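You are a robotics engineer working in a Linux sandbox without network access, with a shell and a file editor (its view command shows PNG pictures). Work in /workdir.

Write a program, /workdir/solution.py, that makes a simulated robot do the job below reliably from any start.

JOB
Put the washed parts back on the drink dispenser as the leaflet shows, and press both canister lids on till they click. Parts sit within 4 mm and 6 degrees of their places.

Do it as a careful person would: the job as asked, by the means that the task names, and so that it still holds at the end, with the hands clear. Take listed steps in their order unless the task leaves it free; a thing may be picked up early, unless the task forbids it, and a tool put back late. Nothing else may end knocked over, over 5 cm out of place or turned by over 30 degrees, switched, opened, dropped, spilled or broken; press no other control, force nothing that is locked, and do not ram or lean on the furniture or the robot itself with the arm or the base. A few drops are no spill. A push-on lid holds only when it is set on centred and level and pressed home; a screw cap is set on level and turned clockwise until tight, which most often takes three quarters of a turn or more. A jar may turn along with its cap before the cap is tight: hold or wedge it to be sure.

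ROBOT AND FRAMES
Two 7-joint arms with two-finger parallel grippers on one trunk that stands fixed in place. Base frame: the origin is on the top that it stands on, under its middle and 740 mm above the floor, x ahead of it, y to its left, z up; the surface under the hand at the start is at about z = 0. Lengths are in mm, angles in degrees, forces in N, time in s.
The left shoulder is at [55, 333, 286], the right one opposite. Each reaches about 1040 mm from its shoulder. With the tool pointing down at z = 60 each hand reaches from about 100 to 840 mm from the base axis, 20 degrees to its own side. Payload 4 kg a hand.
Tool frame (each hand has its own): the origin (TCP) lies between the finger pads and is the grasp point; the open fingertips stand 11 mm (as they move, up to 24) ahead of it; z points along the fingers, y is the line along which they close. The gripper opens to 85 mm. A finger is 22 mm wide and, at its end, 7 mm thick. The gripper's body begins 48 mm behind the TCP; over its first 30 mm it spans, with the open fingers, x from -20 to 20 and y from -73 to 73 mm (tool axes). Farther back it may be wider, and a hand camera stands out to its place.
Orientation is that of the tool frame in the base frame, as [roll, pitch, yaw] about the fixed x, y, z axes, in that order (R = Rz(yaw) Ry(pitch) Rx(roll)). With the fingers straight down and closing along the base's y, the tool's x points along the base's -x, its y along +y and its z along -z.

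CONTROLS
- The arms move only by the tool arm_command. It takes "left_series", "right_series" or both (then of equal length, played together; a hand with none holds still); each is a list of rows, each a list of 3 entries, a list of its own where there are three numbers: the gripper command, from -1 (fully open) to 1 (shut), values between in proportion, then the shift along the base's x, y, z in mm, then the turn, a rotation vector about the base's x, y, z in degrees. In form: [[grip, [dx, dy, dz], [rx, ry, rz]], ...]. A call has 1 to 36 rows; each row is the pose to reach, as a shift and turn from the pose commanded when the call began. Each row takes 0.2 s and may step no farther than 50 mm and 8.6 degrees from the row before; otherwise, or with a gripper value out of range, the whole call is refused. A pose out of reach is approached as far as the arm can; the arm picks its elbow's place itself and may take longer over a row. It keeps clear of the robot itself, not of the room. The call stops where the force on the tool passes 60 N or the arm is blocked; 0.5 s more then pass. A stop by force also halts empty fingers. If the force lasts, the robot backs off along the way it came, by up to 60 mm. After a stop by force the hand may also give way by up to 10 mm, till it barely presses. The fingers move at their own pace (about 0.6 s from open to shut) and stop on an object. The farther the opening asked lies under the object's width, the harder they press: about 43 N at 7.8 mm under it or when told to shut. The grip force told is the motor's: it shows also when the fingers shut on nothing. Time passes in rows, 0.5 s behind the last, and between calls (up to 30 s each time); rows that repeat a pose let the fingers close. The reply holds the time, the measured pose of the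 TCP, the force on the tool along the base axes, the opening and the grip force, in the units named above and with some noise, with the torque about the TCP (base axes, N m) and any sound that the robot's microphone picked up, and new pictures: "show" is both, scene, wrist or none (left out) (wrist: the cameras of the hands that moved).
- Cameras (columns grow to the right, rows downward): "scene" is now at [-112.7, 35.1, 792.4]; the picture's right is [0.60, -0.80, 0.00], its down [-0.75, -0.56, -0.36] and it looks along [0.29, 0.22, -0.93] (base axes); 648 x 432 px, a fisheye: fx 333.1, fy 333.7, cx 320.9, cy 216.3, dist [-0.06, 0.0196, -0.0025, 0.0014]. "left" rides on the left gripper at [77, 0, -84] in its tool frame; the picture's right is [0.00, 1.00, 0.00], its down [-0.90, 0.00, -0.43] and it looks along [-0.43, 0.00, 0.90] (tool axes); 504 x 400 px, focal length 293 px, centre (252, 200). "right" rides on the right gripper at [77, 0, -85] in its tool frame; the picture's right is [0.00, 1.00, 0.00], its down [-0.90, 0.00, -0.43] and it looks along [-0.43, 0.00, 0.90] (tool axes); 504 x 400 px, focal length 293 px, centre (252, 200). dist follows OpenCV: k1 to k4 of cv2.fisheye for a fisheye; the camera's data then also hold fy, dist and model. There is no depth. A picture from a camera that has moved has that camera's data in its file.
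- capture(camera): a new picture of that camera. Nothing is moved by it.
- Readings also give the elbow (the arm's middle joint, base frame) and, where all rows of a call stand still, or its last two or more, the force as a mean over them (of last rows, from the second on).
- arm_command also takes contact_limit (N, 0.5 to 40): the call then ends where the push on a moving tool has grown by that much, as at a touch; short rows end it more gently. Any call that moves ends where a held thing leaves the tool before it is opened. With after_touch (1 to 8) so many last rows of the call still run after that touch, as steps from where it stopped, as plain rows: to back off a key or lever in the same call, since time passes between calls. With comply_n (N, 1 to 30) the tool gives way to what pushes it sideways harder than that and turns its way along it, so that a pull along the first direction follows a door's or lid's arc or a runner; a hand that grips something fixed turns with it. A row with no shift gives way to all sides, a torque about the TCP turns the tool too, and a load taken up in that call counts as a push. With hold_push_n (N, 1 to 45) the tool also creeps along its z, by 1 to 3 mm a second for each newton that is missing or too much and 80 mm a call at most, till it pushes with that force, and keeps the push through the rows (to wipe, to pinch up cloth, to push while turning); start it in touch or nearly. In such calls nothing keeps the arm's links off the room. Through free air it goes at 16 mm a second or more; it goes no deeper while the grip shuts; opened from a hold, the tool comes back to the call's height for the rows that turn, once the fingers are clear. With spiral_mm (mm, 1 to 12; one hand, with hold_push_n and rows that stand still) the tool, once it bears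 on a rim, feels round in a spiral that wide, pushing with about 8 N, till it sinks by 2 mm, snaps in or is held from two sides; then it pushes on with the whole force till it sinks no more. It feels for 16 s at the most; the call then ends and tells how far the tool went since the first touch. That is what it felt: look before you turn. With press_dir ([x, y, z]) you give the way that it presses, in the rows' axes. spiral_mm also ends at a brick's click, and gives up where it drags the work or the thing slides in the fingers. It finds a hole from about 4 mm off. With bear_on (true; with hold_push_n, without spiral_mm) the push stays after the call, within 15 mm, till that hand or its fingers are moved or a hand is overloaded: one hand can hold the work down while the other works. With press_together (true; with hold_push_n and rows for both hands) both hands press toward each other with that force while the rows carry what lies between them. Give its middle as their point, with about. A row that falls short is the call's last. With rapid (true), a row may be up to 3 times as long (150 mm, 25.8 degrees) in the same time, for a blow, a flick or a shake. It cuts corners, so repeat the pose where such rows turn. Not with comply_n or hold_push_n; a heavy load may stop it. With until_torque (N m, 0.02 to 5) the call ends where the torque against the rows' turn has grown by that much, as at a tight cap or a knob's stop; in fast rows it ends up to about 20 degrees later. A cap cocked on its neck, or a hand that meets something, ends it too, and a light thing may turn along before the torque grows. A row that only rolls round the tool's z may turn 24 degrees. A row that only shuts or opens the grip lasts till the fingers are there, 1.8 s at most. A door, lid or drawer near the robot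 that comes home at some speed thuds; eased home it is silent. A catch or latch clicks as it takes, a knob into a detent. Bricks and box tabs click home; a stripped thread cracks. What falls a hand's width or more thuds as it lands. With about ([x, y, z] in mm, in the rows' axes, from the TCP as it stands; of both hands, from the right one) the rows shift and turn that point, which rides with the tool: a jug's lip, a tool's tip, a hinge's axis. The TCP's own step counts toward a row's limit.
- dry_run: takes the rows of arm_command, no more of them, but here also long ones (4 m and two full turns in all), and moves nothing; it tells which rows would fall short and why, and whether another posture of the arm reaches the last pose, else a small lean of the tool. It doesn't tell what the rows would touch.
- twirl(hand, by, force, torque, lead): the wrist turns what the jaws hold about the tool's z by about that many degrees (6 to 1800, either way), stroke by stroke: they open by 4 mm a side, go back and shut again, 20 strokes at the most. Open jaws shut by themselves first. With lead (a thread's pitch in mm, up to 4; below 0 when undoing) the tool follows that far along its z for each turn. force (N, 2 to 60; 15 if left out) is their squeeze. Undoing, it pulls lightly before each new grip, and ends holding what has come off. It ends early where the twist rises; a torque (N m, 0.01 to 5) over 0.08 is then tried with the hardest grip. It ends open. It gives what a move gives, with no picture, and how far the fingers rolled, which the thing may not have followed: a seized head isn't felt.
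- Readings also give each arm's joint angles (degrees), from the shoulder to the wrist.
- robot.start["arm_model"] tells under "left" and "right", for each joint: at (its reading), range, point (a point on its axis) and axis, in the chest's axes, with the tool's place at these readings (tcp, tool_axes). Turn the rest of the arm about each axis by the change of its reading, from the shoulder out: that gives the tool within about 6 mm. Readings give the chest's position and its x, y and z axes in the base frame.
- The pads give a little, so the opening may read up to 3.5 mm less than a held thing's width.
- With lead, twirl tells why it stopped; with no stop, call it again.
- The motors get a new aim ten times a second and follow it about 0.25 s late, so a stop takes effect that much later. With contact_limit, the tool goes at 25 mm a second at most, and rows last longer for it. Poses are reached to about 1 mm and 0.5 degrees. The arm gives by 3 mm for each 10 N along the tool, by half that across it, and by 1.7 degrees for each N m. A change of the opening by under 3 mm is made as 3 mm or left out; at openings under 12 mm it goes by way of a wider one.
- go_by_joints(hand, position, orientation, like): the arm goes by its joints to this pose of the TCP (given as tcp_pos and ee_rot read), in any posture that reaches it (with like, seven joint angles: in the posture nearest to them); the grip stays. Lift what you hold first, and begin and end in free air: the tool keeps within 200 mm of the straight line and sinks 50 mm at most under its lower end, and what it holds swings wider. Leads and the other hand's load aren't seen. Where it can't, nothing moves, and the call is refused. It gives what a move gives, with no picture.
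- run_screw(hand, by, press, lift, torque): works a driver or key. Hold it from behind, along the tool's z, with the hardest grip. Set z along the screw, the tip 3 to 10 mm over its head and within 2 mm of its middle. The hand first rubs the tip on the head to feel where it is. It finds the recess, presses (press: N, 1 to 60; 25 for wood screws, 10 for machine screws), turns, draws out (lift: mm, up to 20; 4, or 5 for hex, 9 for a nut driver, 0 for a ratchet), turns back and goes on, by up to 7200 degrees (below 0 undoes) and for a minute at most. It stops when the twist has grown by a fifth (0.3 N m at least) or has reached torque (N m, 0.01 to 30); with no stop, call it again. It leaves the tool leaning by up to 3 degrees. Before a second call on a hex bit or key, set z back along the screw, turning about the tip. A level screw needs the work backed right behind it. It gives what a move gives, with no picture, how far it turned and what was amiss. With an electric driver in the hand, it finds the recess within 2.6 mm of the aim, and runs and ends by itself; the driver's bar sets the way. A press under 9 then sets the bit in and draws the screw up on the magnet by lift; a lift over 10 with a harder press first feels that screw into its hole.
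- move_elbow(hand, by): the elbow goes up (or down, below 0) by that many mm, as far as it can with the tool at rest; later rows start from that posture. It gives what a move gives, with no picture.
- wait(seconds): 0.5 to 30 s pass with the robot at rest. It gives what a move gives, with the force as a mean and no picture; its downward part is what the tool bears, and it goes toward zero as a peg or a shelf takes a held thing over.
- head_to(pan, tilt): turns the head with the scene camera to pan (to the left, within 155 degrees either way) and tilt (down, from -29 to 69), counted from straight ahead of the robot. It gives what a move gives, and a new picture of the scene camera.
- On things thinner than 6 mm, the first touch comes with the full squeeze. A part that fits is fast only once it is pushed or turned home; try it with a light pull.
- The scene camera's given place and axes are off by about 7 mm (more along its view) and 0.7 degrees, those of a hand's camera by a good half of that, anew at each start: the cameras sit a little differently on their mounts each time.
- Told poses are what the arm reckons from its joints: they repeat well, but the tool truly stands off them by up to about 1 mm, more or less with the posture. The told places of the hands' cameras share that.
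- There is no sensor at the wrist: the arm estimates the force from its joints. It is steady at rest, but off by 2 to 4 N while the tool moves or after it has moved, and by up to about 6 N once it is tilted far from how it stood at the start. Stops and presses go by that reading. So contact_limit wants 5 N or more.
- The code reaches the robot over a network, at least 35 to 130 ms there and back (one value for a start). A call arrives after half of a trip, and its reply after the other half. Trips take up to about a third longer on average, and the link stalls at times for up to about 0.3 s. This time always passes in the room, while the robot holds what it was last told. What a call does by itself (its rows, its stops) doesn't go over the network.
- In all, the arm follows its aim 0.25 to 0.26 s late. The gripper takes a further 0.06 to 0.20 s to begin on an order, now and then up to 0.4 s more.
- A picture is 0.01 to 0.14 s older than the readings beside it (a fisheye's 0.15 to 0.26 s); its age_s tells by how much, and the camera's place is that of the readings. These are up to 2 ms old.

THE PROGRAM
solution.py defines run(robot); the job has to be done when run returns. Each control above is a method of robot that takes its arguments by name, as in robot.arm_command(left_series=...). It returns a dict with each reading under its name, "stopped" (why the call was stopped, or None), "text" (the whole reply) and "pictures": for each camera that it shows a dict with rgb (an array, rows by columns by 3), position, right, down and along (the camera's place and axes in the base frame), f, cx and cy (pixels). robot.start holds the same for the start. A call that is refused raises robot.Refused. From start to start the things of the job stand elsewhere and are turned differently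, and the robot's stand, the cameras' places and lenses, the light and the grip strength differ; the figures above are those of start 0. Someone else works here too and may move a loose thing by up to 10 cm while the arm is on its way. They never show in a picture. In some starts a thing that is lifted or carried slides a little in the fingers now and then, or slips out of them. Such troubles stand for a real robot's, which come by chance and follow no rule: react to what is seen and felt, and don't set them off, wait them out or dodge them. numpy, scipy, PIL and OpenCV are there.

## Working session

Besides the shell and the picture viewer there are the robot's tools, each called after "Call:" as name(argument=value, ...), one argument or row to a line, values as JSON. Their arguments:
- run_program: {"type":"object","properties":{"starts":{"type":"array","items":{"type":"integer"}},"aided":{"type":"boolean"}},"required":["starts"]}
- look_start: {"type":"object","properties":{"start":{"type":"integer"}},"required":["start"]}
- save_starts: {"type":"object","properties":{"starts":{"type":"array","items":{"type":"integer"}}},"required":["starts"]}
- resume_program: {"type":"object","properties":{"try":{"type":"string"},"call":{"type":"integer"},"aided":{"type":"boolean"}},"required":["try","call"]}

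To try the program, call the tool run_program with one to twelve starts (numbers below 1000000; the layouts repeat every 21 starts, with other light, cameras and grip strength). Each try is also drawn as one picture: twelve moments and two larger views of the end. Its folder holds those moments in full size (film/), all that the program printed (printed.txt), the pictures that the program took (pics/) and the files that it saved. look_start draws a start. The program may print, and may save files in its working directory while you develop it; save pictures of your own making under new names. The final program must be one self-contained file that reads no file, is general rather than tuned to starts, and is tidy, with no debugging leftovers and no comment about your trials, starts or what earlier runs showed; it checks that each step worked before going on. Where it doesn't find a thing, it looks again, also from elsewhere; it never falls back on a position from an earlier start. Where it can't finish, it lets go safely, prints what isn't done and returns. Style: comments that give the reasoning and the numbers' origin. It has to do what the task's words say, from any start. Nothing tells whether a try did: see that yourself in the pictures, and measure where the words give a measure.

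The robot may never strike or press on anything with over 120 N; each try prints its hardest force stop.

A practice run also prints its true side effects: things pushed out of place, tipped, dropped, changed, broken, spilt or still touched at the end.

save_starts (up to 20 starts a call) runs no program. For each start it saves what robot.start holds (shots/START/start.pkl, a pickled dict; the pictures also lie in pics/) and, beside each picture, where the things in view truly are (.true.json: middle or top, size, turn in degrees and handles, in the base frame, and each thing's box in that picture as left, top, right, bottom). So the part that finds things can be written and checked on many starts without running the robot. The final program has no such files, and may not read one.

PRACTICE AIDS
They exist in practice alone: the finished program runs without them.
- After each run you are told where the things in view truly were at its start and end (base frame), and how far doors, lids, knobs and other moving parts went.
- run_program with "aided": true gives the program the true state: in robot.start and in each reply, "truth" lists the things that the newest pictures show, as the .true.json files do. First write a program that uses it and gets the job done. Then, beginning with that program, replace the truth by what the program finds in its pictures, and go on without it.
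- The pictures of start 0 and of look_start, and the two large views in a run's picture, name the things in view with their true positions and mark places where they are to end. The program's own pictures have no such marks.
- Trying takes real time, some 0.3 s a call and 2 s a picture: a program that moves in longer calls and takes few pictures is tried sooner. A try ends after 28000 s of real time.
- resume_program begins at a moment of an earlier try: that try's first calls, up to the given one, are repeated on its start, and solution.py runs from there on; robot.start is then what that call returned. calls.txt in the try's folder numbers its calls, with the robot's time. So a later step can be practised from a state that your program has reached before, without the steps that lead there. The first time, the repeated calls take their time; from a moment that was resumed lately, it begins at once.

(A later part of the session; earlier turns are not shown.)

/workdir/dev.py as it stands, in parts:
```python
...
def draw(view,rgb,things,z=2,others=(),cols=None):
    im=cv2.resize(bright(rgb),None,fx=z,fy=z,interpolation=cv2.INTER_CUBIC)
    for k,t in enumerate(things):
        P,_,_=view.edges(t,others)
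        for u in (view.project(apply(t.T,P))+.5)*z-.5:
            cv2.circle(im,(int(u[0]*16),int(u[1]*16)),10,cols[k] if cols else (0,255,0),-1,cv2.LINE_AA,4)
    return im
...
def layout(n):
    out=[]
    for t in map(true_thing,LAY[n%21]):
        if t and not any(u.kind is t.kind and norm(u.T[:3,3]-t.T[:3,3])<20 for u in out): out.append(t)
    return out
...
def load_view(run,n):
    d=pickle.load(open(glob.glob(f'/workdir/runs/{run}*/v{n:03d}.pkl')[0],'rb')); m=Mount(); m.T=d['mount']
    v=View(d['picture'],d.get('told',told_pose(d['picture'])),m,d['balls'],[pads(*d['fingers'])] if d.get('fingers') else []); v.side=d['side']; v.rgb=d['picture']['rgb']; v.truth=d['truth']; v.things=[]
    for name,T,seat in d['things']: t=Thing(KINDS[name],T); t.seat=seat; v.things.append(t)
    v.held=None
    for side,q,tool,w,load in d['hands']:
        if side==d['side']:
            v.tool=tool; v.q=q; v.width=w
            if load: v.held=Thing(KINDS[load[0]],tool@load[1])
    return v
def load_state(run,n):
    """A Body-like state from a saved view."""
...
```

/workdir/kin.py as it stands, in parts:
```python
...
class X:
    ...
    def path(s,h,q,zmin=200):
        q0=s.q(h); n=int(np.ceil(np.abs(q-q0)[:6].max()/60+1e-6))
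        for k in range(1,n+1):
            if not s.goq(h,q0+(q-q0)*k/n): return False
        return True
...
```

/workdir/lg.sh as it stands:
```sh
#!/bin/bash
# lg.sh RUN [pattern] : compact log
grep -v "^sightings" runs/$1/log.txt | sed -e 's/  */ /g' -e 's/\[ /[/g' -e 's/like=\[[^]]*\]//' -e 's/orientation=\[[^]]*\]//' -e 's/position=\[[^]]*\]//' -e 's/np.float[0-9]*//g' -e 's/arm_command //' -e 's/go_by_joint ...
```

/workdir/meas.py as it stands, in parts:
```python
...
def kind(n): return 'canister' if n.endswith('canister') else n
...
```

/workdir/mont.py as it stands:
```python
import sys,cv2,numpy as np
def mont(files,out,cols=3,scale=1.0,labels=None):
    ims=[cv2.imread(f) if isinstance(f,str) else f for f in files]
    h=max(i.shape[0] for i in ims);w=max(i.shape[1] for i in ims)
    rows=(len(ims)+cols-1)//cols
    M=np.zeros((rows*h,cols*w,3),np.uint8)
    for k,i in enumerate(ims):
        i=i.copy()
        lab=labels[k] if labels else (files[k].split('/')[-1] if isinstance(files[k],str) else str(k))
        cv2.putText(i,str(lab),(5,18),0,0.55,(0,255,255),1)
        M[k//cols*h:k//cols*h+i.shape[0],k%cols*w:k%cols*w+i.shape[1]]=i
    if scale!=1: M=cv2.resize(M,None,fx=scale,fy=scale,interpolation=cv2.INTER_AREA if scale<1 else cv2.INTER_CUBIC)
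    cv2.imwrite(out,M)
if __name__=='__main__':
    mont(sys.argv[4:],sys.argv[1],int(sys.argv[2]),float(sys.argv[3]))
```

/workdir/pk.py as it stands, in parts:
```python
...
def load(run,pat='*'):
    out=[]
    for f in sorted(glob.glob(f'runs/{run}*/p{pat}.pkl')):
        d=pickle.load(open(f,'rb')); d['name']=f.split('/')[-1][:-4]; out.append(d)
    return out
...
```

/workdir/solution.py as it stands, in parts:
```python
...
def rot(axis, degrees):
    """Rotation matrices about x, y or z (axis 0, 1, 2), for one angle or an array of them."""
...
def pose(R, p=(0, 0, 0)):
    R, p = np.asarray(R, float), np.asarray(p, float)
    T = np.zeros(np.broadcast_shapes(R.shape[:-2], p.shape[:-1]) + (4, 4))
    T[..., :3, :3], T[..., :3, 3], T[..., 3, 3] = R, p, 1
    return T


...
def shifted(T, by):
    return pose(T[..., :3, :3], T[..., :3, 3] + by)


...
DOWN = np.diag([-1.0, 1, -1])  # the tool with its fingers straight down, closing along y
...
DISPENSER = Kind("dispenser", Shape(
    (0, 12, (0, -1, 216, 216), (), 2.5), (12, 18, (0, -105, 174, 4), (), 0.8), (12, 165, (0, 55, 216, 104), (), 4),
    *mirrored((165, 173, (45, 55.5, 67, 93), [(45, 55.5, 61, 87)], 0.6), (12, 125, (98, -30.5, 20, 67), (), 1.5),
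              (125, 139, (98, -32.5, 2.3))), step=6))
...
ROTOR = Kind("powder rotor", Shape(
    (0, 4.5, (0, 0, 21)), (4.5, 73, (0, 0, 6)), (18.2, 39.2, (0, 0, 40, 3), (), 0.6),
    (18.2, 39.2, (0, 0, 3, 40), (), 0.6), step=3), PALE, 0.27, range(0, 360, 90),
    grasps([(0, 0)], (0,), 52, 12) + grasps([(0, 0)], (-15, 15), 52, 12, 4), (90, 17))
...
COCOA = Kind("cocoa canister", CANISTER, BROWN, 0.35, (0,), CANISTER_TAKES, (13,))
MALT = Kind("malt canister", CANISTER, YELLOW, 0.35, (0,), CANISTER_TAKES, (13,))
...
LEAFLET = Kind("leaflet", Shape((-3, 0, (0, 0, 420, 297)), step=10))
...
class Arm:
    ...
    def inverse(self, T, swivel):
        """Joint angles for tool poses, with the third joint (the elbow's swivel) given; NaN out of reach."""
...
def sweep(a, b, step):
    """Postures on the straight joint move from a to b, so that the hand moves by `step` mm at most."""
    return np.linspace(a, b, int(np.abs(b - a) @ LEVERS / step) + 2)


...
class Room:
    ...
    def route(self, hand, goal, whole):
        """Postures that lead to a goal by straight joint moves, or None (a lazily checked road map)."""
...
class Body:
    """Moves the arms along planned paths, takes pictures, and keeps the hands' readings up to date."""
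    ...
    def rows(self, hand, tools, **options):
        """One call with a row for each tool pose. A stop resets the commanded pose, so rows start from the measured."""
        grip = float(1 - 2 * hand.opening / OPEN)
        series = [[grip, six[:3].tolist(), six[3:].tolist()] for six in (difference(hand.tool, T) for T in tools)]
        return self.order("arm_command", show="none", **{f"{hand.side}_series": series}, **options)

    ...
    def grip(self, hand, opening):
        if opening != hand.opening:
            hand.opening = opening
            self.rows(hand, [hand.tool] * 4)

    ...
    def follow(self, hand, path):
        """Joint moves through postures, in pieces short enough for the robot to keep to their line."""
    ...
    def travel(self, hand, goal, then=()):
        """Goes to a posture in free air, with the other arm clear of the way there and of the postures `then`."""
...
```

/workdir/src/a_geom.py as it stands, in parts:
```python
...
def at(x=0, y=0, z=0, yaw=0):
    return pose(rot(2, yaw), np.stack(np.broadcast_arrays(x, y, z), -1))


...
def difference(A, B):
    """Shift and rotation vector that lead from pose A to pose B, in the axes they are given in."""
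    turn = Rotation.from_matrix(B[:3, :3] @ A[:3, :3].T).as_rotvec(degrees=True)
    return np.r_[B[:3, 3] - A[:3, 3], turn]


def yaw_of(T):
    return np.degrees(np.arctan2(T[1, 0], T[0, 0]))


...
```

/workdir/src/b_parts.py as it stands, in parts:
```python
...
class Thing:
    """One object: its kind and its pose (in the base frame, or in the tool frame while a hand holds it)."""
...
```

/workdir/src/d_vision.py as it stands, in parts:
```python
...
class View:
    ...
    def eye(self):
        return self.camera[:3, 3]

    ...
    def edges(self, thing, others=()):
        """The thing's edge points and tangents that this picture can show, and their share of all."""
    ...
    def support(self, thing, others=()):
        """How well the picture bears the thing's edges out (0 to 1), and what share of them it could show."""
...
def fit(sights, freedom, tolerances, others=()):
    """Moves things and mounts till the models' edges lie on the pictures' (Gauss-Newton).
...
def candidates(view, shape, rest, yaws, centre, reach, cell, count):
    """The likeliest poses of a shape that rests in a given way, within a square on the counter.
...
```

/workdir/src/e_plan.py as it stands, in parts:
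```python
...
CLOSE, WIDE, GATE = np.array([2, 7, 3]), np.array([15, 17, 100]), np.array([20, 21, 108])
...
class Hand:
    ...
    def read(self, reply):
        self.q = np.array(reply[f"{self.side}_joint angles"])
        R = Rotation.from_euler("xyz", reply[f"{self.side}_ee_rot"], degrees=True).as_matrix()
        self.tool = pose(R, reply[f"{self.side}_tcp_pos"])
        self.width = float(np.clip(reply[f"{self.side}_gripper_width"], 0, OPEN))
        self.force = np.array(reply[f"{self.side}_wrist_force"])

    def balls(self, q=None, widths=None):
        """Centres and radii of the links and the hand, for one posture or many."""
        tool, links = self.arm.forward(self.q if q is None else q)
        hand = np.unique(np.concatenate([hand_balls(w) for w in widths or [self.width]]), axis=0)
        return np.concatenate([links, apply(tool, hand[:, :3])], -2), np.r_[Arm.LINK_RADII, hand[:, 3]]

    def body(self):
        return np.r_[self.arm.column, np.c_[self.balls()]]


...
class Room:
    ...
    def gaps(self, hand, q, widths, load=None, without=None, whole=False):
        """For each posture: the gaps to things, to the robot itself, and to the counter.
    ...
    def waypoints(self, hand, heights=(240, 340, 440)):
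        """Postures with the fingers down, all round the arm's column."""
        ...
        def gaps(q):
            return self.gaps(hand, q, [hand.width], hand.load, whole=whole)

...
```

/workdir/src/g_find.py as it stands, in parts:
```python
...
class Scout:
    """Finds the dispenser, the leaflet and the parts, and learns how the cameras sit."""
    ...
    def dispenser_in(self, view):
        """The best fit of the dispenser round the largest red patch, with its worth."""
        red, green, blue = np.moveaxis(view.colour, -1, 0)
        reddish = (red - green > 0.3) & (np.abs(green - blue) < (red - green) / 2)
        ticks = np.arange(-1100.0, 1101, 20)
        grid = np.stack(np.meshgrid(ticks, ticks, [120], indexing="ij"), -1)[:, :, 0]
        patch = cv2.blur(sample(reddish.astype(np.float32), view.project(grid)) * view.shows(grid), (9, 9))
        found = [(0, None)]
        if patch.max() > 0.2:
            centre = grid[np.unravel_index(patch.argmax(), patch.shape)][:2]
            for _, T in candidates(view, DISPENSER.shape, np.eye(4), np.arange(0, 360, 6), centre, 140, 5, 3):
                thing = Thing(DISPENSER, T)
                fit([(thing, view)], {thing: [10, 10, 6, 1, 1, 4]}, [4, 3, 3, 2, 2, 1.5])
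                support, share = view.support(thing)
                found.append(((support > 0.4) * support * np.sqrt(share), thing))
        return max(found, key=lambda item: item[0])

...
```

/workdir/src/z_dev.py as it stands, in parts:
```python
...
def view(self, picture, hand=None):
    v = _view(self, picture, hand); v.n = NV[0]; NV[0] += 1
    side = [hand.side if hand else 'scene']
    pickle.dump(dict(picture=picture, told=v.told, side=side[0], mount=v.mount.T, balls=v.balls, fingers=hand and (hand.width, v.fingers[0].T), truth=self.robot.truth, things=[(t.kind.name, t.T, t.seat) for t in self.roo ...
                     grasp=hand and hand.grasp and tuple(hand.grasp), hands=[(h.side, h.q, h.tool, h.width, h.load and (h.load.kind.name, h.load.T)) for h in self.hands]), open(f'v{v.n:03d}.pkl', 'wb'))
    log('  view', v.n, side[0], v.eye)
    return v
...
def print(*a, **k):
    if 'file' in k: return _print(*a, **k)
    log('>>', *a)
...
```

```bash
cd /workdir; sed -i "s#glob.glob(f'/workdir/runs/{run}\*/v{n:03d}.pkl')\[0\]#sorted(glob.glob(f'/workdir/runs/{run}*/v{n:03d}.pkl'),key=len)[0]#g" dev.py; cat > /tmp/t17.py <<'E'
__import__('sys').path.insert(0,'/workdir')
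from dev import *
b=load_state('018_start15',89); L,R=b.hands
c,r=R.balls(); B=L.body()
d=norm(c[:,None]-B[:,:3],axis=2)-r[:,None]-B[:,3]
for k in np.argsort(d,axis=None)[:8]:
    i,j=np.unravel_index(k,d.shape); print(i,j,round(d[i,j],1),c[i],r[i],B[j])
b=load_state('018_start1',13); room=b.room; room.floor=175
print('D',room.dispenser.T[:3,3],yaw_of(room.dispenser.T))
for h in b.hands:
        print(' ',h.side,h.q,h.tool[:3,3],'gaps',room.gaps(h,h.q[None],[h.width]),room.gaps(h,h.q[None],[h.width],whole=True))
        spots=room.waypoints(h); spots=spots[spots[:,0]*np.sign(h.arm.shoulder[1])<50]
        ok=(room.gaps(h,spots,[h.width],None,whole=True)>=GATE).all(1); print('   spots',len(spots),ok.sum(),spots[ok][:,:2].round().tolist())
E
python3 /tmp/t17.py; grep -h -i -o "short[^.]*\.\?" runs/01[345]*/printed.txt | sort | uniq -c | sort -rn | head -8 | cut -c1-260
```

```text
18 15 20.7 [160.1 356.6 336.3] 42.0 [ 67.5 335.1 285.6  45. ]
41 15 21.7 [166.4 378.8 274.4] 42.0 [ 67.5 335.1 285.6  45. ]
40 15 22.1 [170.2 365.2 306.4] 42.0 [ 67.5 335.1 285.6  45. ]
18 17 25.7 [160.1 356.6 336.3] 42.0 [ 45.1 349.4 325.4  48. ]
18 14 27.2 [160.1 356.6 336.3] 42.0 [ 60.1 330.  285.6  46. ]
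16 15 28.7 [168.6 304.1 349.7] 50.0 [ 67.5 335.1 285.6  45. ]
41 13 29.3 [166.4 378.8 274.4] 42.0 [ 60.1 330.  265.2  46. ]
41 14 29.5 [166.4 378.8 274.4] 42.0 [ 60.1 330.  285.6  46. ]
D [452.7 -79.5   0. ] -0.04649499625852423
  left [19.4 29.4 -2.8 61.3  1.4 89.4 70.1] [545.3 143.7 339.7] gaps [[ 32.5  40.  153.3]] [[ 32.5  10.2 153.3]]
   spots 99 0 []
  right [  84.    29.9    0.4   51.1   -0.2   99.1 -143.8] [114.  187.1 389.8] gaps [[ 40.  40. 204.]] [[ 40.   10.2 204. ]]
   spots 99 38 [[-42.0, -5.0], [-42.0, -6.0], [-42.0, 11.0], [-42.0, 11.0], [-42.0, 29.0], [-42.0, 32.0], [-21.0, -5.0], [-21.0, -6.0], [-21.0, 11.0], [-21.0, 11.0], [-21.0, 29.0], [-21.0, 32.0], [-0.0, -5.0], [-0.0, -6.0], [-0.0, 11.0], [-0.0, 11.0], [-0.0, 29.0], [-0.0, 32.0], [21.0, -5.0], [21.0, -6.0], [21.0, 11.0], [21.0, 11.0], [21.0, 29.0], [21.0, 32.0], [42.0, -5.0], [42.0, -6.0], [42.0, 11.0], [42.0, 11.0], [42.0, 29.0], [42.0, 32.0], [63.0, -5.0], [63.0, -6.0], [63.0, 11.0], [63.0, 11.0], [84.0, -5.0], [84.0, -6.0], [84.0, 11.0], [84.0, 11.0]]
      4 short by 10.
```

```bash
cd /workdir; ./lg.sh 018_start15 | grep -B6 -m1 "view 6[0-9] right" | cut -c1-150; cat src/[a-y]_*.py > solution.py; cat >> solution.py <<'E'


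def run(robot):
    np.set_printoptions(precision=1, suppress=True, linewidth=200)
    b = Body(robot); L, R = b.hands; b.room.floor = 100
    b.travel(L, np.array([-124.6, 31.6, 2.6, 76., -1.4, 72.6, -7.7]))
    b.room.floor = 0
    b.travel(R, np.array([80., 64., -3., 33., -8., 61., 26.]))
    b.grip(R, 70)
    g = float(1 - 2 * 70 / 85)
    for q1, q2 in ((-124.6, 31.6), (-150, 30), (-100, 30), (-80, 30), (-124.6, 5), (-60, 30)):
        b.follow(L, [np.array([q1, q2, 0, 76., 0, 104 - q2, -7.7])])
        r = robot.dry_run(right_series=[[g, [0, 0, -z], [0, 0, 0]] for z in (60, 80, 90, 95, 100, 105, 110, 115)])
        print(L.q, R.q, R.tool[:3, 3], r["text"][:900])
    b.follow(L, [np.array([-124.6, 31.6, 2.6, 76., -1.4, 72.6, -7.7])])
    r = b.rows(R, [shifted(R.tool, (0, 0, -z)) for z in range(10, 111, 10)], contact_limit=8)
    print(r["text"][:700])
E
```

```text
 #161 424s J left    -> [123.1 733.5 239.2] q [-83. 18. -2. 99. 0. 64. -9.] w 59.5 F [1.5 -1.1 0.9] 
 #162 425s J left    -> [-245.9 750.4 239.6] q [-125. 32. 2. 76. -1. 73. -8.] w 59.5 F [1.1 -0.6 1.6] 
 #163 426s J right    -> [363.8 285.8 298.6] q [61. 49. -2. 34. -4. 86. 21.] w 14.0 F [0.9 0.5 -1.2] 
 #164 427s J right    -> [141.3 475.3 145.7] q [80. 65. -1. 32. -10. 62. 27.] w 14.0 F [1.4 -0.4 0.7] 
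 #165 428s right 4 rows to -0.65 [0. 0. 0.] [0. 0. 0.] -> [141. 475.9 146.3] q [80. 65. -1. 32. -10. 62. 28.] w 70.0 F [0.7 -0.9 -0.3] 
 #166 429s capture camera=right 
 view 60 right [132.3 506.2 251.4]
```

Call:
run_program(
  starts=[15],
  aided=true,
)

```text
start 15: the program ran to its end; ended at 43 s after 23 calls; force stops 0; side effects: none; picture: runs/019_start15/film.png
truly, at the start (base frame, mm): drip pan middle [447.0, 86.0, 12.0], turned -92.0 degrees; cup grid middle [293.0, 178.0, 11.0], turned 0.0 degrees; bowl bridge middle [342.0, 285.0, 13.0], turned 4.0 degrees; mixing funnel middle [172.0, 624.0, 23.0], turned -4.0 degrees; steam hood middle [140.0, 480.0, 10.0], turned -133.0 degrees; cocoa canister middle [511.0, 714.0, 45.0], turned -87.0 degrees; powder rotor middle [111.0, 809.0, 37.0], turned -144.0 degrees; mixing funnel middle [457.0, 974.0, 23.0], turned 19.0 degrees; steam hood middle [285.0, 984.0, 10.0], turned -9.0 degrees; malt canister middle [317.0, 736.0, 45.0], turned -128.0 degrees; powder rotor middle [407.0, 613.0, 37.0], turned 138.0 degrees; canister lid middle [163.0, 97.0, 10.0], turned 7.0 degrees; canister lid middle [425.0, -88.0, 10.0], turned -100.0 degrees; leaflet middle [641.0, 67.0, 133.0], turned -97.0 degrees; drink dispenser middle [320.0, 450.0, 87.0], turned -90.0 degrees
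truly, at the end (base frame, mm): drip pan middle [447.0, 86.0, 12.0], turned -92.0 degrees; cup grid middle [293.0, 178.0, 11.0], turned 0.0 degrees; bowl bridge middle [342.0, 285.0, 13.0], turned 4.0 degrees; mixing funnel middle [172.0, 624.0, 23.0], turned -4.0 degrees; steam hood middle [140.0, 480.0, 10.0], turned -133.0 degrees; cocoa canister middle [511.0, 714.0, 45.0], turned -87.0 degrees; powder rotor middle [111.0, 809.0, 37.0], turned -144.0 degrees; mixing funnel middle [457.0, 974.0, 23.0], turned 19.0 degrees; steam hood middle [285.0, 984.0, 10.0], turned -9.0 degrees; malt canister middle [317.0, 736.0, 45.0], turned -128.0 degrees; powder rotor middle [407.0, 613.0, 37.0], turned 138.0 degrees; canister lid middle [163.0, 97.0, 10.0], turned 7.0 degrees; drink dispenser middle [320.0, 450.0, 87.0], turned -90.0 degrees
136.4 473.9 150.4] right hand would fall short: row 5, 6, 7, 8 (row 5: the arm would meet the other arm; short by 5.0 mm and 0.0 degrees; no clear posture reaches the last pose from here; it does with the tool turned by [8.0, 12.0, 4.0] degrees about the base axes)
[-148.4   29.9    3.1   76.1   -1.9   74.    -5.9] [80.3 64.2 -1.9 32.5 -9.  61.6 26.2] [136.3 473.9 150.3] every row is in reach
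[-101.    30.    -1.8   76.1    1.2   73.7   -8.7] [80.3 64.2 -2.  32.5 -9.  61.6 26.3] [136.9 473.9 150.3] right hand would fall short: row 3, 4, 5, 6, 7, 8 (row 3: the arm would meet the other arm; short by 6.0 mm and 0.0 degrees; no clear posture reaches the last pose from here; it does with the tool turned by [8.0, 12.0, 4.0] degrees about the base axes)
[-79.2  30.    1.2  76.1  -0.6  74.   -7.4] [80.3 64.2 -1.9 32.5 -9.  61.6 26.3] [136.9 473.9 150.4] right hand would fall short: row 6, 7, 8 (row 6: the arm would meet the other arm; short by 5.0 mm and 0.0 degrees; no clear posture reaches the last pose from here; it does with the tool turned by [8.0, 12.0, 4.0] degrees about the base axes)
[-118.8    4.6    6.5   76.5   -0.5   98.8   -7.3] [80.3 64.2 -2.  32.5 -9.  61.6 26.3] [136.6 473.8 150.3] right hand would fall short: row 5, 6, 7, 8 (row 5: the arm would meet the other arm; short by 5.0 mm and 0.0 degrees; no clear posture reaches the last pose from here; it does with the tool turned by [8.0, 12.0, 4.0] degrees about the base axes)
[-63.3  30.1  -5.4  76.2   2.8  73.7  -9.8] [80.3 64.2 -2.  32.4 -9.  61.6 26.3] [136.8 473.9 150.4] right hand would fall short: row 7, 8 (row 7: the arm would meet the other arm; short by 5.0 mm and 0.0 degrees; no clear posture reaches the last pose from here; it does with the tool turned by [8.0, 12.0, 4.0] degrees about the base axes)
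time: 42.7
left_tcp_pos: [-244.9, 750.9, 238.9]
left_ee_rot: [-179.9, 0.1, 135.0]
left_wrist_force: [1.5, 0.5, 0.1]
left_torque: [0.0, 0.41, -0.06]
left_gripper_width: 85.2
left_grasp_force: 0.0
left_joint angles: [-123.0, 31.6, 5.2, 76.1, -2.7, 72.5, -6.9]
left_elbow: [-65.1, 513.1, 643.9]
right_tcp_pos: [136.4, 473.8, 61.9]
right_ee_rot: [-179.6, -24.0, 104.2]
right_wrist_force: [0.6, 1.1, 2.0]
right_torque: [-0.21, 0.13, -0.1]
right_gripper_width: 70.0
right_grasp_force: 0.0
right_joint angles: [79.9, 68.6, -3.1, 39.1, -9.0, 50.7, 28.2]
right_elbow: [134.0, 55.0, 440.1]
right hand out of reach, approached as far as the arm can: row 10 (row 10: the arm would meet the other arm; short by 12
```

```bash
cd /workdir; cat src/[a-y]_*.py > solution.py; cat >> solution.py <<'E'


def run(robot):
    import pickle
    b = Body(robot); L, R = b.hands; out = []
    def probe(H, O, tools, q1s, tag):
        for T, d in tools:
            b.room.floor = 100
            b.travel(O, np.array([q1s[0], 20, 0, 60, 0, 100, 0]))
            b.room.floor = 0
            b.travel(H, H.arm.inverse(T, 0))
            for q1 in q1s:
                q = np.array([q1, 20, 0, 60, 0, 100, 0])
                if b.room.route(O, q, whole=True) is None or (b.room.gaps(O, sweep(O.q, q, 30), [85], whole=True) < [0, 15, 0]).any(): continue
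                try: b.follow(O, [q])
                except Trouble as e: print(e); continue
                r = robot.dry_run(**{H.side + "_series": [[-1, (np.array(d) * z).tolist(), [0, 0, 0]] for z in range(4, 145, 4)]})
                m = re.search(r"\(row (\d+): ([^;]*); short by ([\d.]+) mm", r["text"])
                out.append((H.side, H.q, H.tool, d, O.q, m and (int(m[1]), m[2], float(m[3]))))
    s = L.arm.shoulder
    probe(R, L, [(pose(rot(2, 90 + y) @ DOWN, (s[0] + 220, s[1], z)), (-1, 0, 0)) for y, z in ((0, 10), (0, 110), (90, 110))][1:], range(-170, -30, 15), 0)
    probe(R, L, [(pose(rot(2, 90) @ DOWN, (s[0] - 30, s[1] - 215, 110)), (0, 1, 0))], range(-170, 20, 15), 0)
    pickle.dump((robot.start, out), open("guard.pkl", "wb"))
E
python3 - <<'E'
import sys; sys.path.insert(0,'/workdir')
from dev import *
for n in range(21):
    L=layout(n); 
    print(n,[ (t.kind.name[-5:],t.T[:2,3].round().tolist()) for t in L if t.kind in (COCOA,MALT,ROTOR,DISPENSER,LEAFLET) and 0<t.T[1,3]<480 and t.T[0,3]<420])
E
```

```text
0 [('enser', [270.0, 300.0])]
1 [('ister', [187.0, 10.0])]
2 [('enser', [270.0, 350.0])]
3 []
4 []
5 [('enser', [320.0, 350.0])]
6 [('enser', [320.0, 350.0])]
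7 []
8 []
9 [('enser', [320.0, 350.0])]
10 [('ister', [285.0, 415.0]), ('enser', [320.0, 250.0])]
11 []
12 []
13 [('enser', [270.0, 350.0])]
14 [('enser', [320.0, 350.0])]
15 [('enser', [320.0, 450.0])]
16 []
17 [('enser', [270.0, 350.0])]
18 [('enser', [320.0, 300.0])]
19 []
20 [('ister', [60.0, 471.0]), ('enser', [270.0, 300.0])]
```

Call:
run_program(
  starts=[3],
  aided=true,
)

```text
start 3: the program ran to its end; ended at 125 s after 85 calls; force stops 0; side effects: none; picture: runs/020_start3/film.png
truly, at the start (base frame, mm): drip pan middle [303.0, 250.0, 12.0], turned 1.0 degrees; cup grid middle [330.0, 376.0, 11.0], turned -3.0 degrees; bowl bridge middle [302.0, 484.0, 13.0], turned 2.0 degrees; steam hood middle [177.0, 815.0, 10.0], turned 131.0 degrees; cocoa canister middle [302.0, 809.0, 45.0], turned -93.0 degrees; mixing funnel middle [428.0, 1019.0, 23.0], turned -9.0 degrees; steam hood middle [91.0, 1029.0, 10.0], turned -79.0 degrees; malt canister middle [505.0, 888.0, 45.0], turned 56.0 degrees; powder rotor middle [156.0, 936.0, 37.0], turned 17.0 degrees; canister lid middle [486.0, 195.0, 10.0], turned -37.0 degrees; canister lid middle [111.0, 139.0, 10.0], turned -134.0 degrees; tiffin lid middle [365.0, 2.0, 10.0], turned -90.0 degrees; medium tiffin tin middle [263.0, -95.0, 24.0], turned -90.0 degrees; tiffin handle middle [358.0, -165.0, 21.0], turned -90.0 degrees; drink dispenser middle [320.0, 650.0, 87.0], turned -90.0 degrees; deep tiffin tin middle [263.0, -232.0, 28.0], turned -90.0 degrees
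truly, at the end (base frame, mm): drip pan middle [303.0, 250.0, 12.0], turned 1.0 degrees; cup grid middle [330.0, 376.0, 11.0], turned -3.0 degrees; bowl bridge middle [302.0, 484.0, 13.0], turned 2.0 degrees; mixing funnel middle [275.0, 982.0, 23.0], turned 92.0 degrees; steam hood middle [177.0, 815.0, 10.0], turned 131.0 degrees; cocoa canister middle [302.0, 809.0, 45.0], turned -93.0 degrees; powder rotor middle [351.0, 984.0, 37.0], turned 125.0 degrees; mixing funnel middle [428.0, 1019.0, 23.0], turned -9.0 degrees; steam hood middle [91.0, 1029.0, 10.0], turned -79.0 degrees; malt canister middle [505.0, 888.0, 45.0], turned 56.0 degrees; powder rotor middle [156.0, 936.0, 37.0], turned 17.0 degrees; canister lid middle [486.0, 195.0, 10.0], turned -37.0 degrees; canister lid middle [111.0, 139.0, 10.0], turned -134.0 degrees; tiffin lid middle [365.0, 2.0, 10.0], turned -90.0 degrees; leaflet middle [656.0, 398.0, 133.0], turned -92.0 degrees; deep tiffin tin middle [263.0, -232.0, 28.0], turned -90.0 degrees
```

```bash
cd /workdir; cat > /tmp/t18.py <<'E'
__import__('sys').path.insert(0,'/workdir')
from dev import *
st,out=pickle.load(open('runs/020_start3/guard.pkl','rb'))
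b=Body(type('R',(),dict(start=st))); L,R=b.hands
for side,q,tool,d,qo,m in out:
    if not m: print(qo[0],None); continue
    T=shifted(tool,np.array(d)*(m[0]*4-m[2])); qq=R.arm.inverse(T,q[2]); L.q=qo
    c,r=R.balls(qq); B=L.body()
    D=norm(c[:,None]-B[:,:3],axis=2)-r[:,None]-B[:,3]; i,j=np.unravel_index(D.argmin(),D.shape)
    v=c[i]-L.arm.shoulder; ang=(np.degrees(np.arctan2(v[1],v[0]))+qo[0]+180)%360-180
    print(round(qo[0]),m[1][-14:],'gap',D.min().round(1),i,j,'ang',round(ang),'dist to axis',norm(T[:2,3]-L.arm.shoulder[:2]).round(1),'dz',v[2].round())
E
python3 /tmp/t18.py
```

```text
-167 e robot's body gap 12.5 30 7 ang -160 dist to axis 133.0 dz -136.0
-154 e robot's body gap 12.6 30 7 ang -147 dist to axis 133.1 dz -136.0
-142 e robot's body gap 12.6 30 7 ang -134 dist to axis 133.1 dz -136.0
-123 e robot's body gap 12.7 30 7 ang -116 dist to axis 133.2 dz -136.0
-111 e robot's body gap 12.5 30 7 ang -104 dist to axis 133.0 dz -136.0
-96 e robot's body gap 12.7 30 7 ang -89 dist to axis 133.2 dz -136.0
-79 e robot's body gap 12.7 30 7 ang -71 dist to axis 133.2 dz -136.0
-64 e robot's body gap 12.7 30 7 ang -57 dist to axis 133.2 dz -136.0
-50 e robot's body gap 5.1 18 19 ang -48 dist to axis 133.2 dz 134.0
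-35 e robot's body gap -6.9 18 19 ang -33 dist to axis 133.0 dz 134.0
-168 e robot's body gap 14.5 19 11 ang -159 dist to axis 111.8 dz -64.0
-155 e robot's body gap 14.6 21 11 ang -164 dist to axis 111.9 dz -64.0
-140 e robot's body gap 14.6 19 11 ang -131 dist to axis 111.8 dz -64.0
-124 e robot's body gap 14.7 19 11 ang -115 dist to axis 112.0 dz -64.0
-111 e robot's body gap 15.7 21 11 ang -120 dist to axis 113.0 dz -64.0
-94 e robot's body gap 15.7 19 11 ang -85 dist to axis 113.0 dz -64.0
-82 e robot's body gap 12.7 18 19 ang -81 dist to axis 113.0 dz 133.0
-64 e robot's body gap -1.7 18 19 ang -64 dist to axis 112.8 dz 134.0
-50 e robot's body gap -14.5 18 19 ang -49 dist to axis 112.0 dz 133.0
-34  the other arm gap -23.7 18 19 ang -34 dist to axis 115.9 dz 133.0
-167  the other arm gap 19.2 19 11 ang 88 dist to axis 118.8 dz -64.0
-154  the other arm gap 15.4 19 11 ang 99 dist to axis 114.9 dz -64.0
-141  the other arm gap 14.4 19 11 ang 112 dist to axis 113.8 dz -63.0
-123 e robot's body gap 8.7 19 11 ang 128 dist to axis 108.0 dz -64.0
-111 e robot's body gap 8.7 19 11 ang 141 dist to axis 108.0 dz -64.0
-94 e robot's body gap 8.5 19 11 ang 158 dist to axis 108.0 dz -64.0
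-82 e robot's body gap 9.5 19 11 ang 171 dist to axis 109.1 dz -64.0
-64 e robot's body gap 9.5 19 11 ang -172 dist to axis 109.1 dz -64.0
-50  the other arm gap 11.4 19 11 ang -158 dist to axis 111.0 dz -64.0
-35  the other arm gap 13.5 19 11 ang -142 dist to axis 112.9 dz -64.0
-20  the other arm gap 14.3 19 11 ang -127 dist to axis 113.9 dz -64.0
-5  the other arm gap 15.3 19 11 ang -111 dist to axis 114.9 dz -64.0
10  the other arm gap 16.3 19 11 ang -97 dist to axis 115.9 dz -64.0
```

```bash
cd /workdir; ls shots | tr '\n' ' '; cat > /tmp/t19.py <<'E'
__import__('sys').path.insert(0,'/workdir')
from dev import *
for d in sorted(os.listdir('shots'),key=int):
    st=pickle.load(open(f'shots/{d}/start.pkl','rb'))
    b=Body(type('R',(),dict(start=st))); s=Scout(b); D=[t for t in layout(int(d)) if t.kind is DISPENSER][0]
    out=[]
    for v in s.views+s.scenes:
        w,t=s.dispenser_in(v)
        out.append('-' if not t else f'{w:.2f} ({v.support(t)[0]:.2f} {v.support(t)[1]:.2f}) err {norm(t.T[:2,3]-D.T[:2,3]):.0f} {difference(D.T,t.T)[5]:.0f}')
    print(d,' | '.join(out))
E
python3 /tmp/t19.py 2>&1 | grep -v trials
```

```text
0 1 10 11 12 13 14 15 16 17 18 19 2 20 21 22 23 24 25 26 27 28 29 3 30 31 32 33 34 35 36 37 38 39 4 5 6 7 8 9 0 0.63 (0.63 1.00) err 3 0 | - | 0.46 (0.47 0.95) err 3 -0
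1 0.50 (0.52 0.94) err 4 -1 | 0.61 (0.63 0.96) err 3 -0 | 0.55 (0.55 1.00) err 1 -0
2 0.52 (0.61 0.74) err 0 0 | 0.23 (0.43 0.28) err 4 -3 | 0.43 (0.47 0.86) err 2 -0
3 0.60 (0.63 0.89) err 2 0 | - | 0.38 (0.60 0.39) err 13 0
Traceback (most recent call last):
  File "/tmp/t19.py", line 5, in <module>
    b=Body(type('R',(),dict(start=st))); s=Scout(b); D=[t for t in layout(int(d)) if t.kind is DISPENSER][0]
                                                       ~~~~~~~~~~~~~~~~~~~~~~~~~~~~~~~~~~~~~~~~~~~~~~~~~~^^^
IndexError: list index out of range
```

```bash
cd /workdir; python3 - <<'E'
import sys; sys.path.insert(0,'/workdir')
from dev import *
ims=[]
D=load_view('018_start19',4).things[0]
for n in (0,2,3,4):
    v=load_view('018_start19',n); ims.append(cv2.resize(draw(v,v.rgb,[D],2),(756,600)))
mont(ims,'v/a.png',2,0.8,[0,2,3,4])
E
```

```text
(no output)
```

View /workdir/v/a.png

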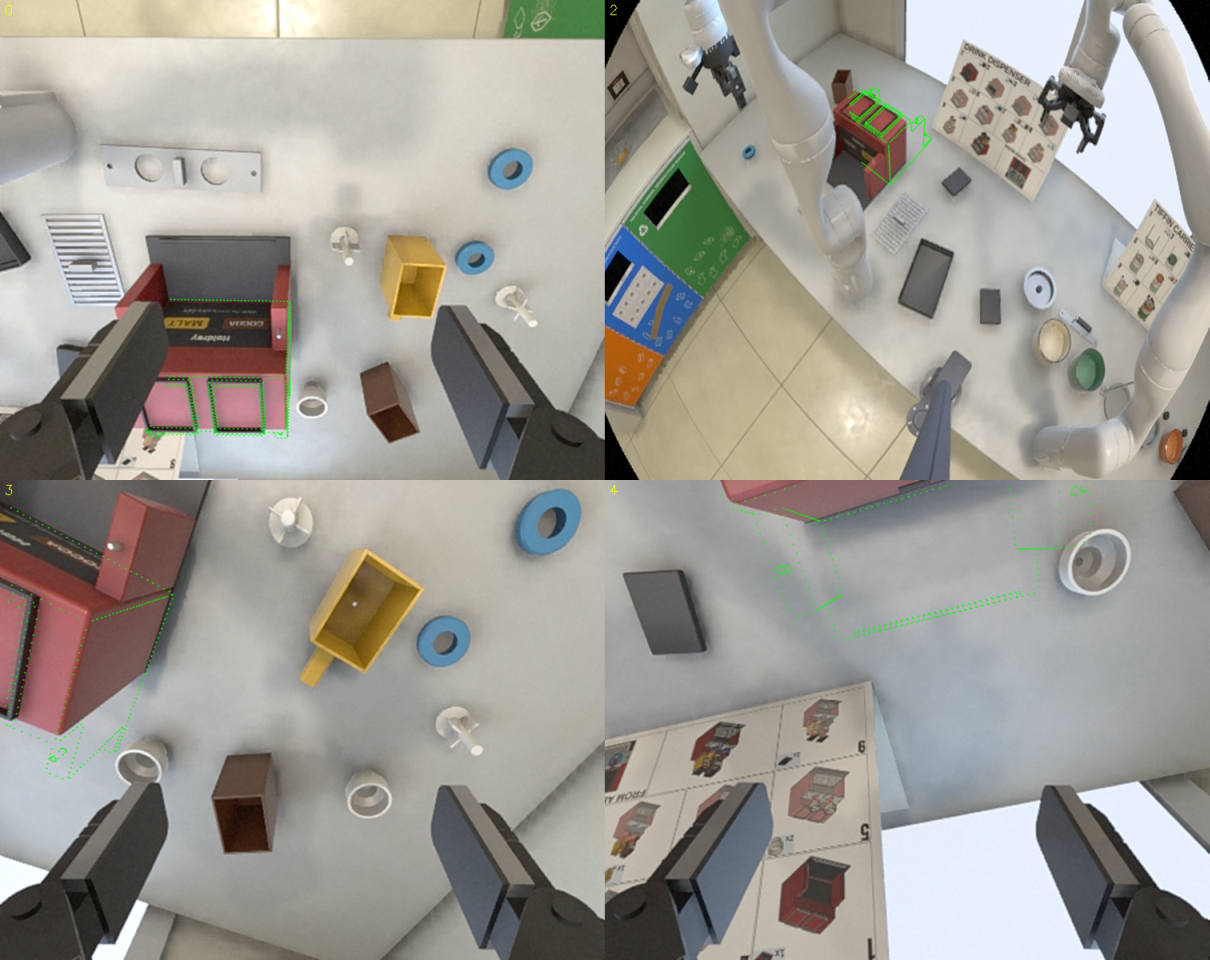

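```bash
cd /workdir; python3 - <<'E'
def sub(f,a,b,n=1):
    s=open(f).read(); assert s.count(a)>=1,(f,a); open(f,'w').write(s.replace(a,b) if n==0 else s.replace(a,b,n))
sub('src/g_find.py','''            for _, T in candidates(view, DISPENSER.shape, np.eye(4), np.arange(0, 360, 6), centre, 140, 5, 3):
                thing = Thing(DISPENSER, T)
                fit([(thing, view)], {thing: [10, 10, 6, 1, 1, 4]}, [4, 3, 3, 2, 2, 1.5])
                support, share = view.support(thing)
                found.append(((support > 0.4) * support * np.sqrt(share), thing))
''','''            for _, T in candidates(view, DISPENSER.shape, np.eye(4), np.arange(0, 360, 6), centre, 140, 5, 3):
                for thing in (Thing(DISPENSER, T), Thing(DISPENSER, T @ at(0, 110, 0, 180))):  # its tower is symmetric
                    fit([(thing, view)], {thing: [10, 10, 6, 1, 1, 4]}, [4, 3, 3, 2, 2, 1.5])
                    amount = len(view.edges(thing)[0]) / len(DISPENSER.shape.points)
                    found.append(((view.support(thing)[0] - 0.25) * amount, thing))
''')
E
cat >> dev.py <<'E'
DPOS={0:(270,300),20:(270,300),2:(270,350),13:(270,350),17:(270,350),4:(270,600),7:(270,600),12:(270,500),3:(320,650),8:(320,650),11:(320,650),16:(320,650),19:(320,550),15:(320,450),5:(320,350),6:(320,350),9:(320,350),14:(320,350),18:(320,300),10:(320,250)}
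def true_D(n): return Thing(DISPENSER,at(450,-80) if n%21==1 else at(*DPOS[n%21],0,-90))
E
cat > /tmp/t19.py <<'E'
__import__('sys').path.insert(0,'/workdir')
from dev import *
for d in sorted(os.listdir('shots'),key=int):
    st=pickle.load(open(f'shots/{d}/start.pkl','rb'))
    b=Body(type('R',(),dict(start=st))); s=Scout(b); D=true_D(int(d))
    out=[]
    for v in s.views+s.scenes:
        w,t=s.dispenser_in(v)
        out.append('-' if not t else f'{w:.3f} ({v.support(t)[0]:.2f} {v.support(t)[1]:.2f}) e {norm(t.T[:2,3]-D.T[:2,3]):.0f} {difference(D.T,t.T)[5]:.0f}')
    print(d,' | '.join(out))
E
time python3 /tmp/t19.py 2>&1 | grep -v trials
```

```text
0 0.267 (0.63 1.00) e 3 0 | - | 0.157 (0.47 0.95) e 3 -0
1 0.159 (0.52 0.94) e 4 -1 | 0.266 (0.63 0.96) e 3 -0 | 0.191 (0.55 1.00) e 1 -0
2 0.190 (0.61 0.74) e 0 0 | 0.032 (0.43 0.28) e 4 -3 | 0.140 (0.47 0.86) e 2 -0
3 0.237 (0.63 0.89) e 2 0 | - | 0.102 (0.60 0.39) e 13 0
4 0.269 (0.62 0.98) e 3 -0 | - | 0.043 (0.63 0.15) e 7 -2
5 - | - | 0.199 (0.55 0.90) e 20 0
6 0.276 (0.64 1.00) e 1 -0 | - | 0.178 (0.50 0.96) e 8 0
7 0.091 (0.71 0.33) e 3 -0 | - | -
8 0.270 (0.63 1.00) e 2 0 | - | 0.109 (0.58 0.45) e 5 1
9 0.091 (0.52 0.45) e 5 -0 | - | 0.209 (0.54 0.98) e 7 0
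10 0.280 (0.64 1.00) e 3 -0 | - | 0.190 (0.50 1.00) e 8 0
11 0.227 (0.57 1.00) e 2 -0 | - | 0.043 (0.62 0.16) e 7 -0
12 0.199 (0.60 0.77) e 3 -0 | - | 0.114 (0.59 0.45) e 24 0
13 0.111 (0.68 0.43) e 2 1 | - | 0.179 (0.55 0.79) e 11 -0
14 - | - | 0.166 (0.48 0.97) e 4 -0
15 0.179 (0.55 0.81) e 3 0 | - | 0.151 (0.49 0.84) e 15 0
16 0.264 (0.62 1.00) e 3 0 | - | 0.044 (0.64 0.15) e 7 -0
17 0.095 (0.50 0.52) e 2 -0 | - | 0.177 (0.54 0.84) e 13 -0
18 0.260 (0.60 1.00) e 2 0 | - | 0.206 (0.53 1.00) e 6 -0
19 0.148 (0.49 0.84) e 4 0 | - | 0.137 (0.59 0.54) e 14 0
20 0.070 (0.58 0.29) e 7 -0 | 0.134 (0.70 0.46) e 2 0 | 0.214 (0.55 0.97) e 4 -0
21 0.106 (0.59 0.45) e 2 0 | - | 0.215 (0.54 0.98) e 14 0
22 0.183 (0.55 0.96) e 6 0 | 0.248 (0.59 0.94) e 2 0 | 0.197 (0.56 1.00) e 16 -0
23 0.252 (0.66 0.92) e 7 -0 | - | 0.175 (0.52 0.88) e 7 -0
24 0.238 (0.58 1.00) e 2 0 | - | 0.099 (0.64 0.34) e 15 0
25 0.168 (0.61 0.67) e 1 -0 | - | 0.113 (0.55 0.50) e 13 -1
26 0.204 (0.66 0.79) e 0 0 | 0.065 (0.51 0.37) e 5 0 | 0.176 (0.49 0.99) e 8 -0
27 0.167 (0.66 0.64) e 5 0 | 0.155 (0.64 0.58) e 2 0 | 0.194 (0.51 0.99) e 5 -1
28 0.130 (0.56 0.63) e 3 0 | - | 0.037 (0.52 0.18) e 20 0
29 0.267 (0.62 1.00) e 2 -0 | - | 0.101 (0.57 0.43) e 3 -0
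30 0.256 (0.61 1.00) e 1 -0 | 0.111 (0.60 0.45) e 3 -0 | 0.191 (0.51 0.99) e 8 -0
31 0.098 (0.61 0.39) e 7 -0 | - | 0.207 (0.53 1.00) e 2 0
32 0.257 (0.61 1.00) e 3 -0 | - | 0.094 (0.61 0.35) e 5 -0
33 0.190 (0.59 0.76) e 3 -0 | - | 0.145 (0.60 0.56) e 5 -0
34 0.076 (0.48 0.45) e 7 -0 | - | 0.164 (0.50 0.87) e 5 -1
35 0.222 (0.68 0.82) e 1 0 | 0.138 (0.64 0.52) e 2 -0 | 0.182 (0.50 0.98) e 5 0
36 0.137 (0.52 0.68) e 3 0 | - | 0.185 (0.54 0.86) e 6 0
37 0.229 (0.57 1.00) e 4 -0 | - | 0.097 (0.56 0.42) e 11 -1
38 0.210 (0.63 0.81) e 0 -0 | - | 0.188 (0.54 0.86) e 9 0
39 0.154 (0.50 1.00) e 108 180 | - | 0.200 (0.52 1.00) e 18 -1
real	0m58.965s
user	1m15.317s
sys	0m4.129s
```

```bash
cd /workdir; grep -E "^sightings|  view|^leaflet|FOUND" runs/018_start4/log.txt | sed -e 's/  */ /g' -e "s/[(',)]//g" -e 's/\.0\b//g' | cut -c1-200 | head -56 | paste - - | cut -c1-230
```

```text
 view 0 left [-15.1 677. 514.5]	 view 1 right [292.7 70.8 432.3]
 view 2 scene [-125.8 57.1 798.5]	sightings 13.5s [grid 2.9 [299 334] bridge 1.3 [258 441] funnel 3.2 [268 982] canister 5.4 [75 810] canister 5.5 [24 643] canister 5.5 [24 643] rotor 0.6 [236 811]]
sightings 13.3s [grid 5.6 [299 339] grid 3.9 [310 338] grid 1.7 [343 335] grid 0.6 [355 334] lid 2.7 [234 89] lid 0.2 [246 75]]	 view 3 left [227.4 762.4 397. ]
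sightings 12.6s [funnel 4.5 [317 1075] funnel 6.3 [267 983] hood 5.3 [507 913] hood 5 [483 705] hood 5.9 [483 705] rotor 3.8 [233 811]]	 view 4 right [304.1 57.3 401.3]
sightings 10.9s [pan 3.7 [250 208] grid 5.2 [299 337] grid 4.9 [298 337] grid 3.6 [310 336] bridge 5.4 [260 442] lid 6.9 [234 88] lid 1.6 [182 -27]]	 view 5 left [371. 673. 472.4]
sightings 11.8s [hood 5.6 [509 914] hood 6.6 [484 706] hood 6.9 [485 706] rotor 0 [373 357]]	 view 6 left [ 60.2 793.5 397.2]
sightings 9.5s [funnel 2.5 [318 1074] funnel 4.5 [268 982] canister 4.2 [74 809] rotor 2.5 [234 811]]	 view 7 right [334.2 199.2 476.4]
sightings 7.3s [pan 3.6 [250 208] lid 4.5 [182 -26] lid 5.4 [234 88]]	 view 8 left [-150.7 839.7 396.7]
sightings 8.4s [funnel 0.7 [269 982] hood 0.7 [482 705] canister 5.3 [75 809] canister 4.6 [24 643] canister 4.5 [24 643] rotor 1 [124 1122] rotor 1.9 [125 1123] rotor 2.8 [235 811]]	 view 9 left [304.7 717.3 397. ]
sightings 12.5s [funnel 3.1 [317 1073] funnel 4.9 [267 982] hood 4.9 [508 912] hood 3.4 [485 705] canister 5.6 [72 810] rotor 0.6 [122 1123] rotor 1.1 [123 1123] rotor 3.5 [233 811]]	 view 10 left [469.8 256.3 397. ]
sightings 9.9s [pan 2 [247 208] grid 9.6 [295 337] grid 3 [262 340] grid 9.6 [295 337] bridge 3.9 [257 442]]	 view 11 right [189.3 200.4 476.8]
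sightings 6.5s [lid 6.8 [183 -26] lid 5.2 [234 88]]	 view 12 left [349.6 173.7 396.3]
sightings 8.7s [grid 6.9 [297 340] grid 5.1 [285 341] grid 6.1 [319 338] grid 6.3 [308 339] grid 5.6 [330 337] bridge 2.1 [257 445] lid 0 [294 193]]	 view 13 left [148.1 780.1 397.4]
sightings 7.0s [funnel 4.7 [318 1072] funnel 6.2 [267 981] canister 4.9 [74 809] canister 1 [23 642] rotor 0.6 [123 1121] rotor 1.5 [124 1121] rotor 4.4 [234 809]]	 view 14 left [370.9 673.8 396.7]
sightings 8.5s [hood 4.9 [509 914] hood 5.5 [484 705] hood 6.2 [485 705]]	 view 15 left [325. 469.4 396.8]
sightings 10.1s [grid 2.4 [252 338] grid 3.4 [286 336] grid 3.4 [286 336] grid 4 [297 335] bridge 2.8 [258 441] hood 0.2 [482 701] canister 3.5 [74 809] canister 3.1 [23 643] canister 3.3 [23 643] lid	 view 16 left [510.5 637.3 39
sightings 9.2s [funnel 1.5 [267 981] hood 4.7 [509 910] hood 6.3 [484 704] hood 6.4 [484 704] canister 3.8 [74 809] rotor 2.7 [233 809]]	 view 17 left [369.9 777.7 396.3]
sightings 10.5s [funnel 3.9 [318 1072] funnel 6.1 [268 981] canister 5.6 [74 809] rotor 1.7 [125 1120] rotor 3 [234 809]]	 view 18 right [189.6 200.2 401.4]
sightings 6.4s [lid 6.8 [183 -26] lid 3.5 [235 88]]	 view 19 left [227.3 762.2 471.4]
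sightings 8.6s [funnel 4.3 [318 1074] funnel 5.7 [267 983] hood 5.2 [508 913] hood 5.6 [483 705] hood 6.1 [484 705] rotor 3 [234 811]]	 view 20 right [426.7 -56.4 401.3]
sightings 6.6s [pan 2.8 [250 208] lid 0 [308 201] lid 5.9 [234 89] lid 3.1 [182 -26]]	 view 21 left [ 19.8 631.9 471.5]
sightings 8.2s [grid 0.7 [299 336] grid 3.6 [300 335] bridge 1.4 [259 442] canister 3.5 [75 810] canister 3.8 [24 643] canister 5.7 [24 643] rotor 1.9 [235 811]]	 view 22 left [352.7 492. 396.7]
sightings 9.9s [grid 7.1 [297 337] grid 5.4 [286 337] grid 5.8 [331 334] grid 6.3 [320 335] grid 5.3 [342 333] hood 2.4 [483 705] hood 5.3 [485 706] lid 0.7 [284 223] lid 0.4 [291 237] lid 0.5 [291 23	 view 23 left [369.9 777.7 47
sightings 10.1s [funnel 5.3 [318 1072] funnel 5.6 [268 981] canister 6.2 [73 809] canister 1.8 [22 641] canister 1.9 [21 640] rotor 1.1 [124 1121] rotor 2.5 [234 809]]	leaflet 0.13116758978865395 [487.2 364.7 135.4]
FOUND 	 view 24 left [353.2 261.6 192.6]
sightings 0.1s [pan 2.8 [250 208]]	 view 25 left [354. 261.8 102.2]
 view 26 left [353.9 262.1 78.9]	 view 27 right [303.6 57.5 401.4]
sightings 1.0s []	 view 28 left [493.8 159.3 397.1]
```

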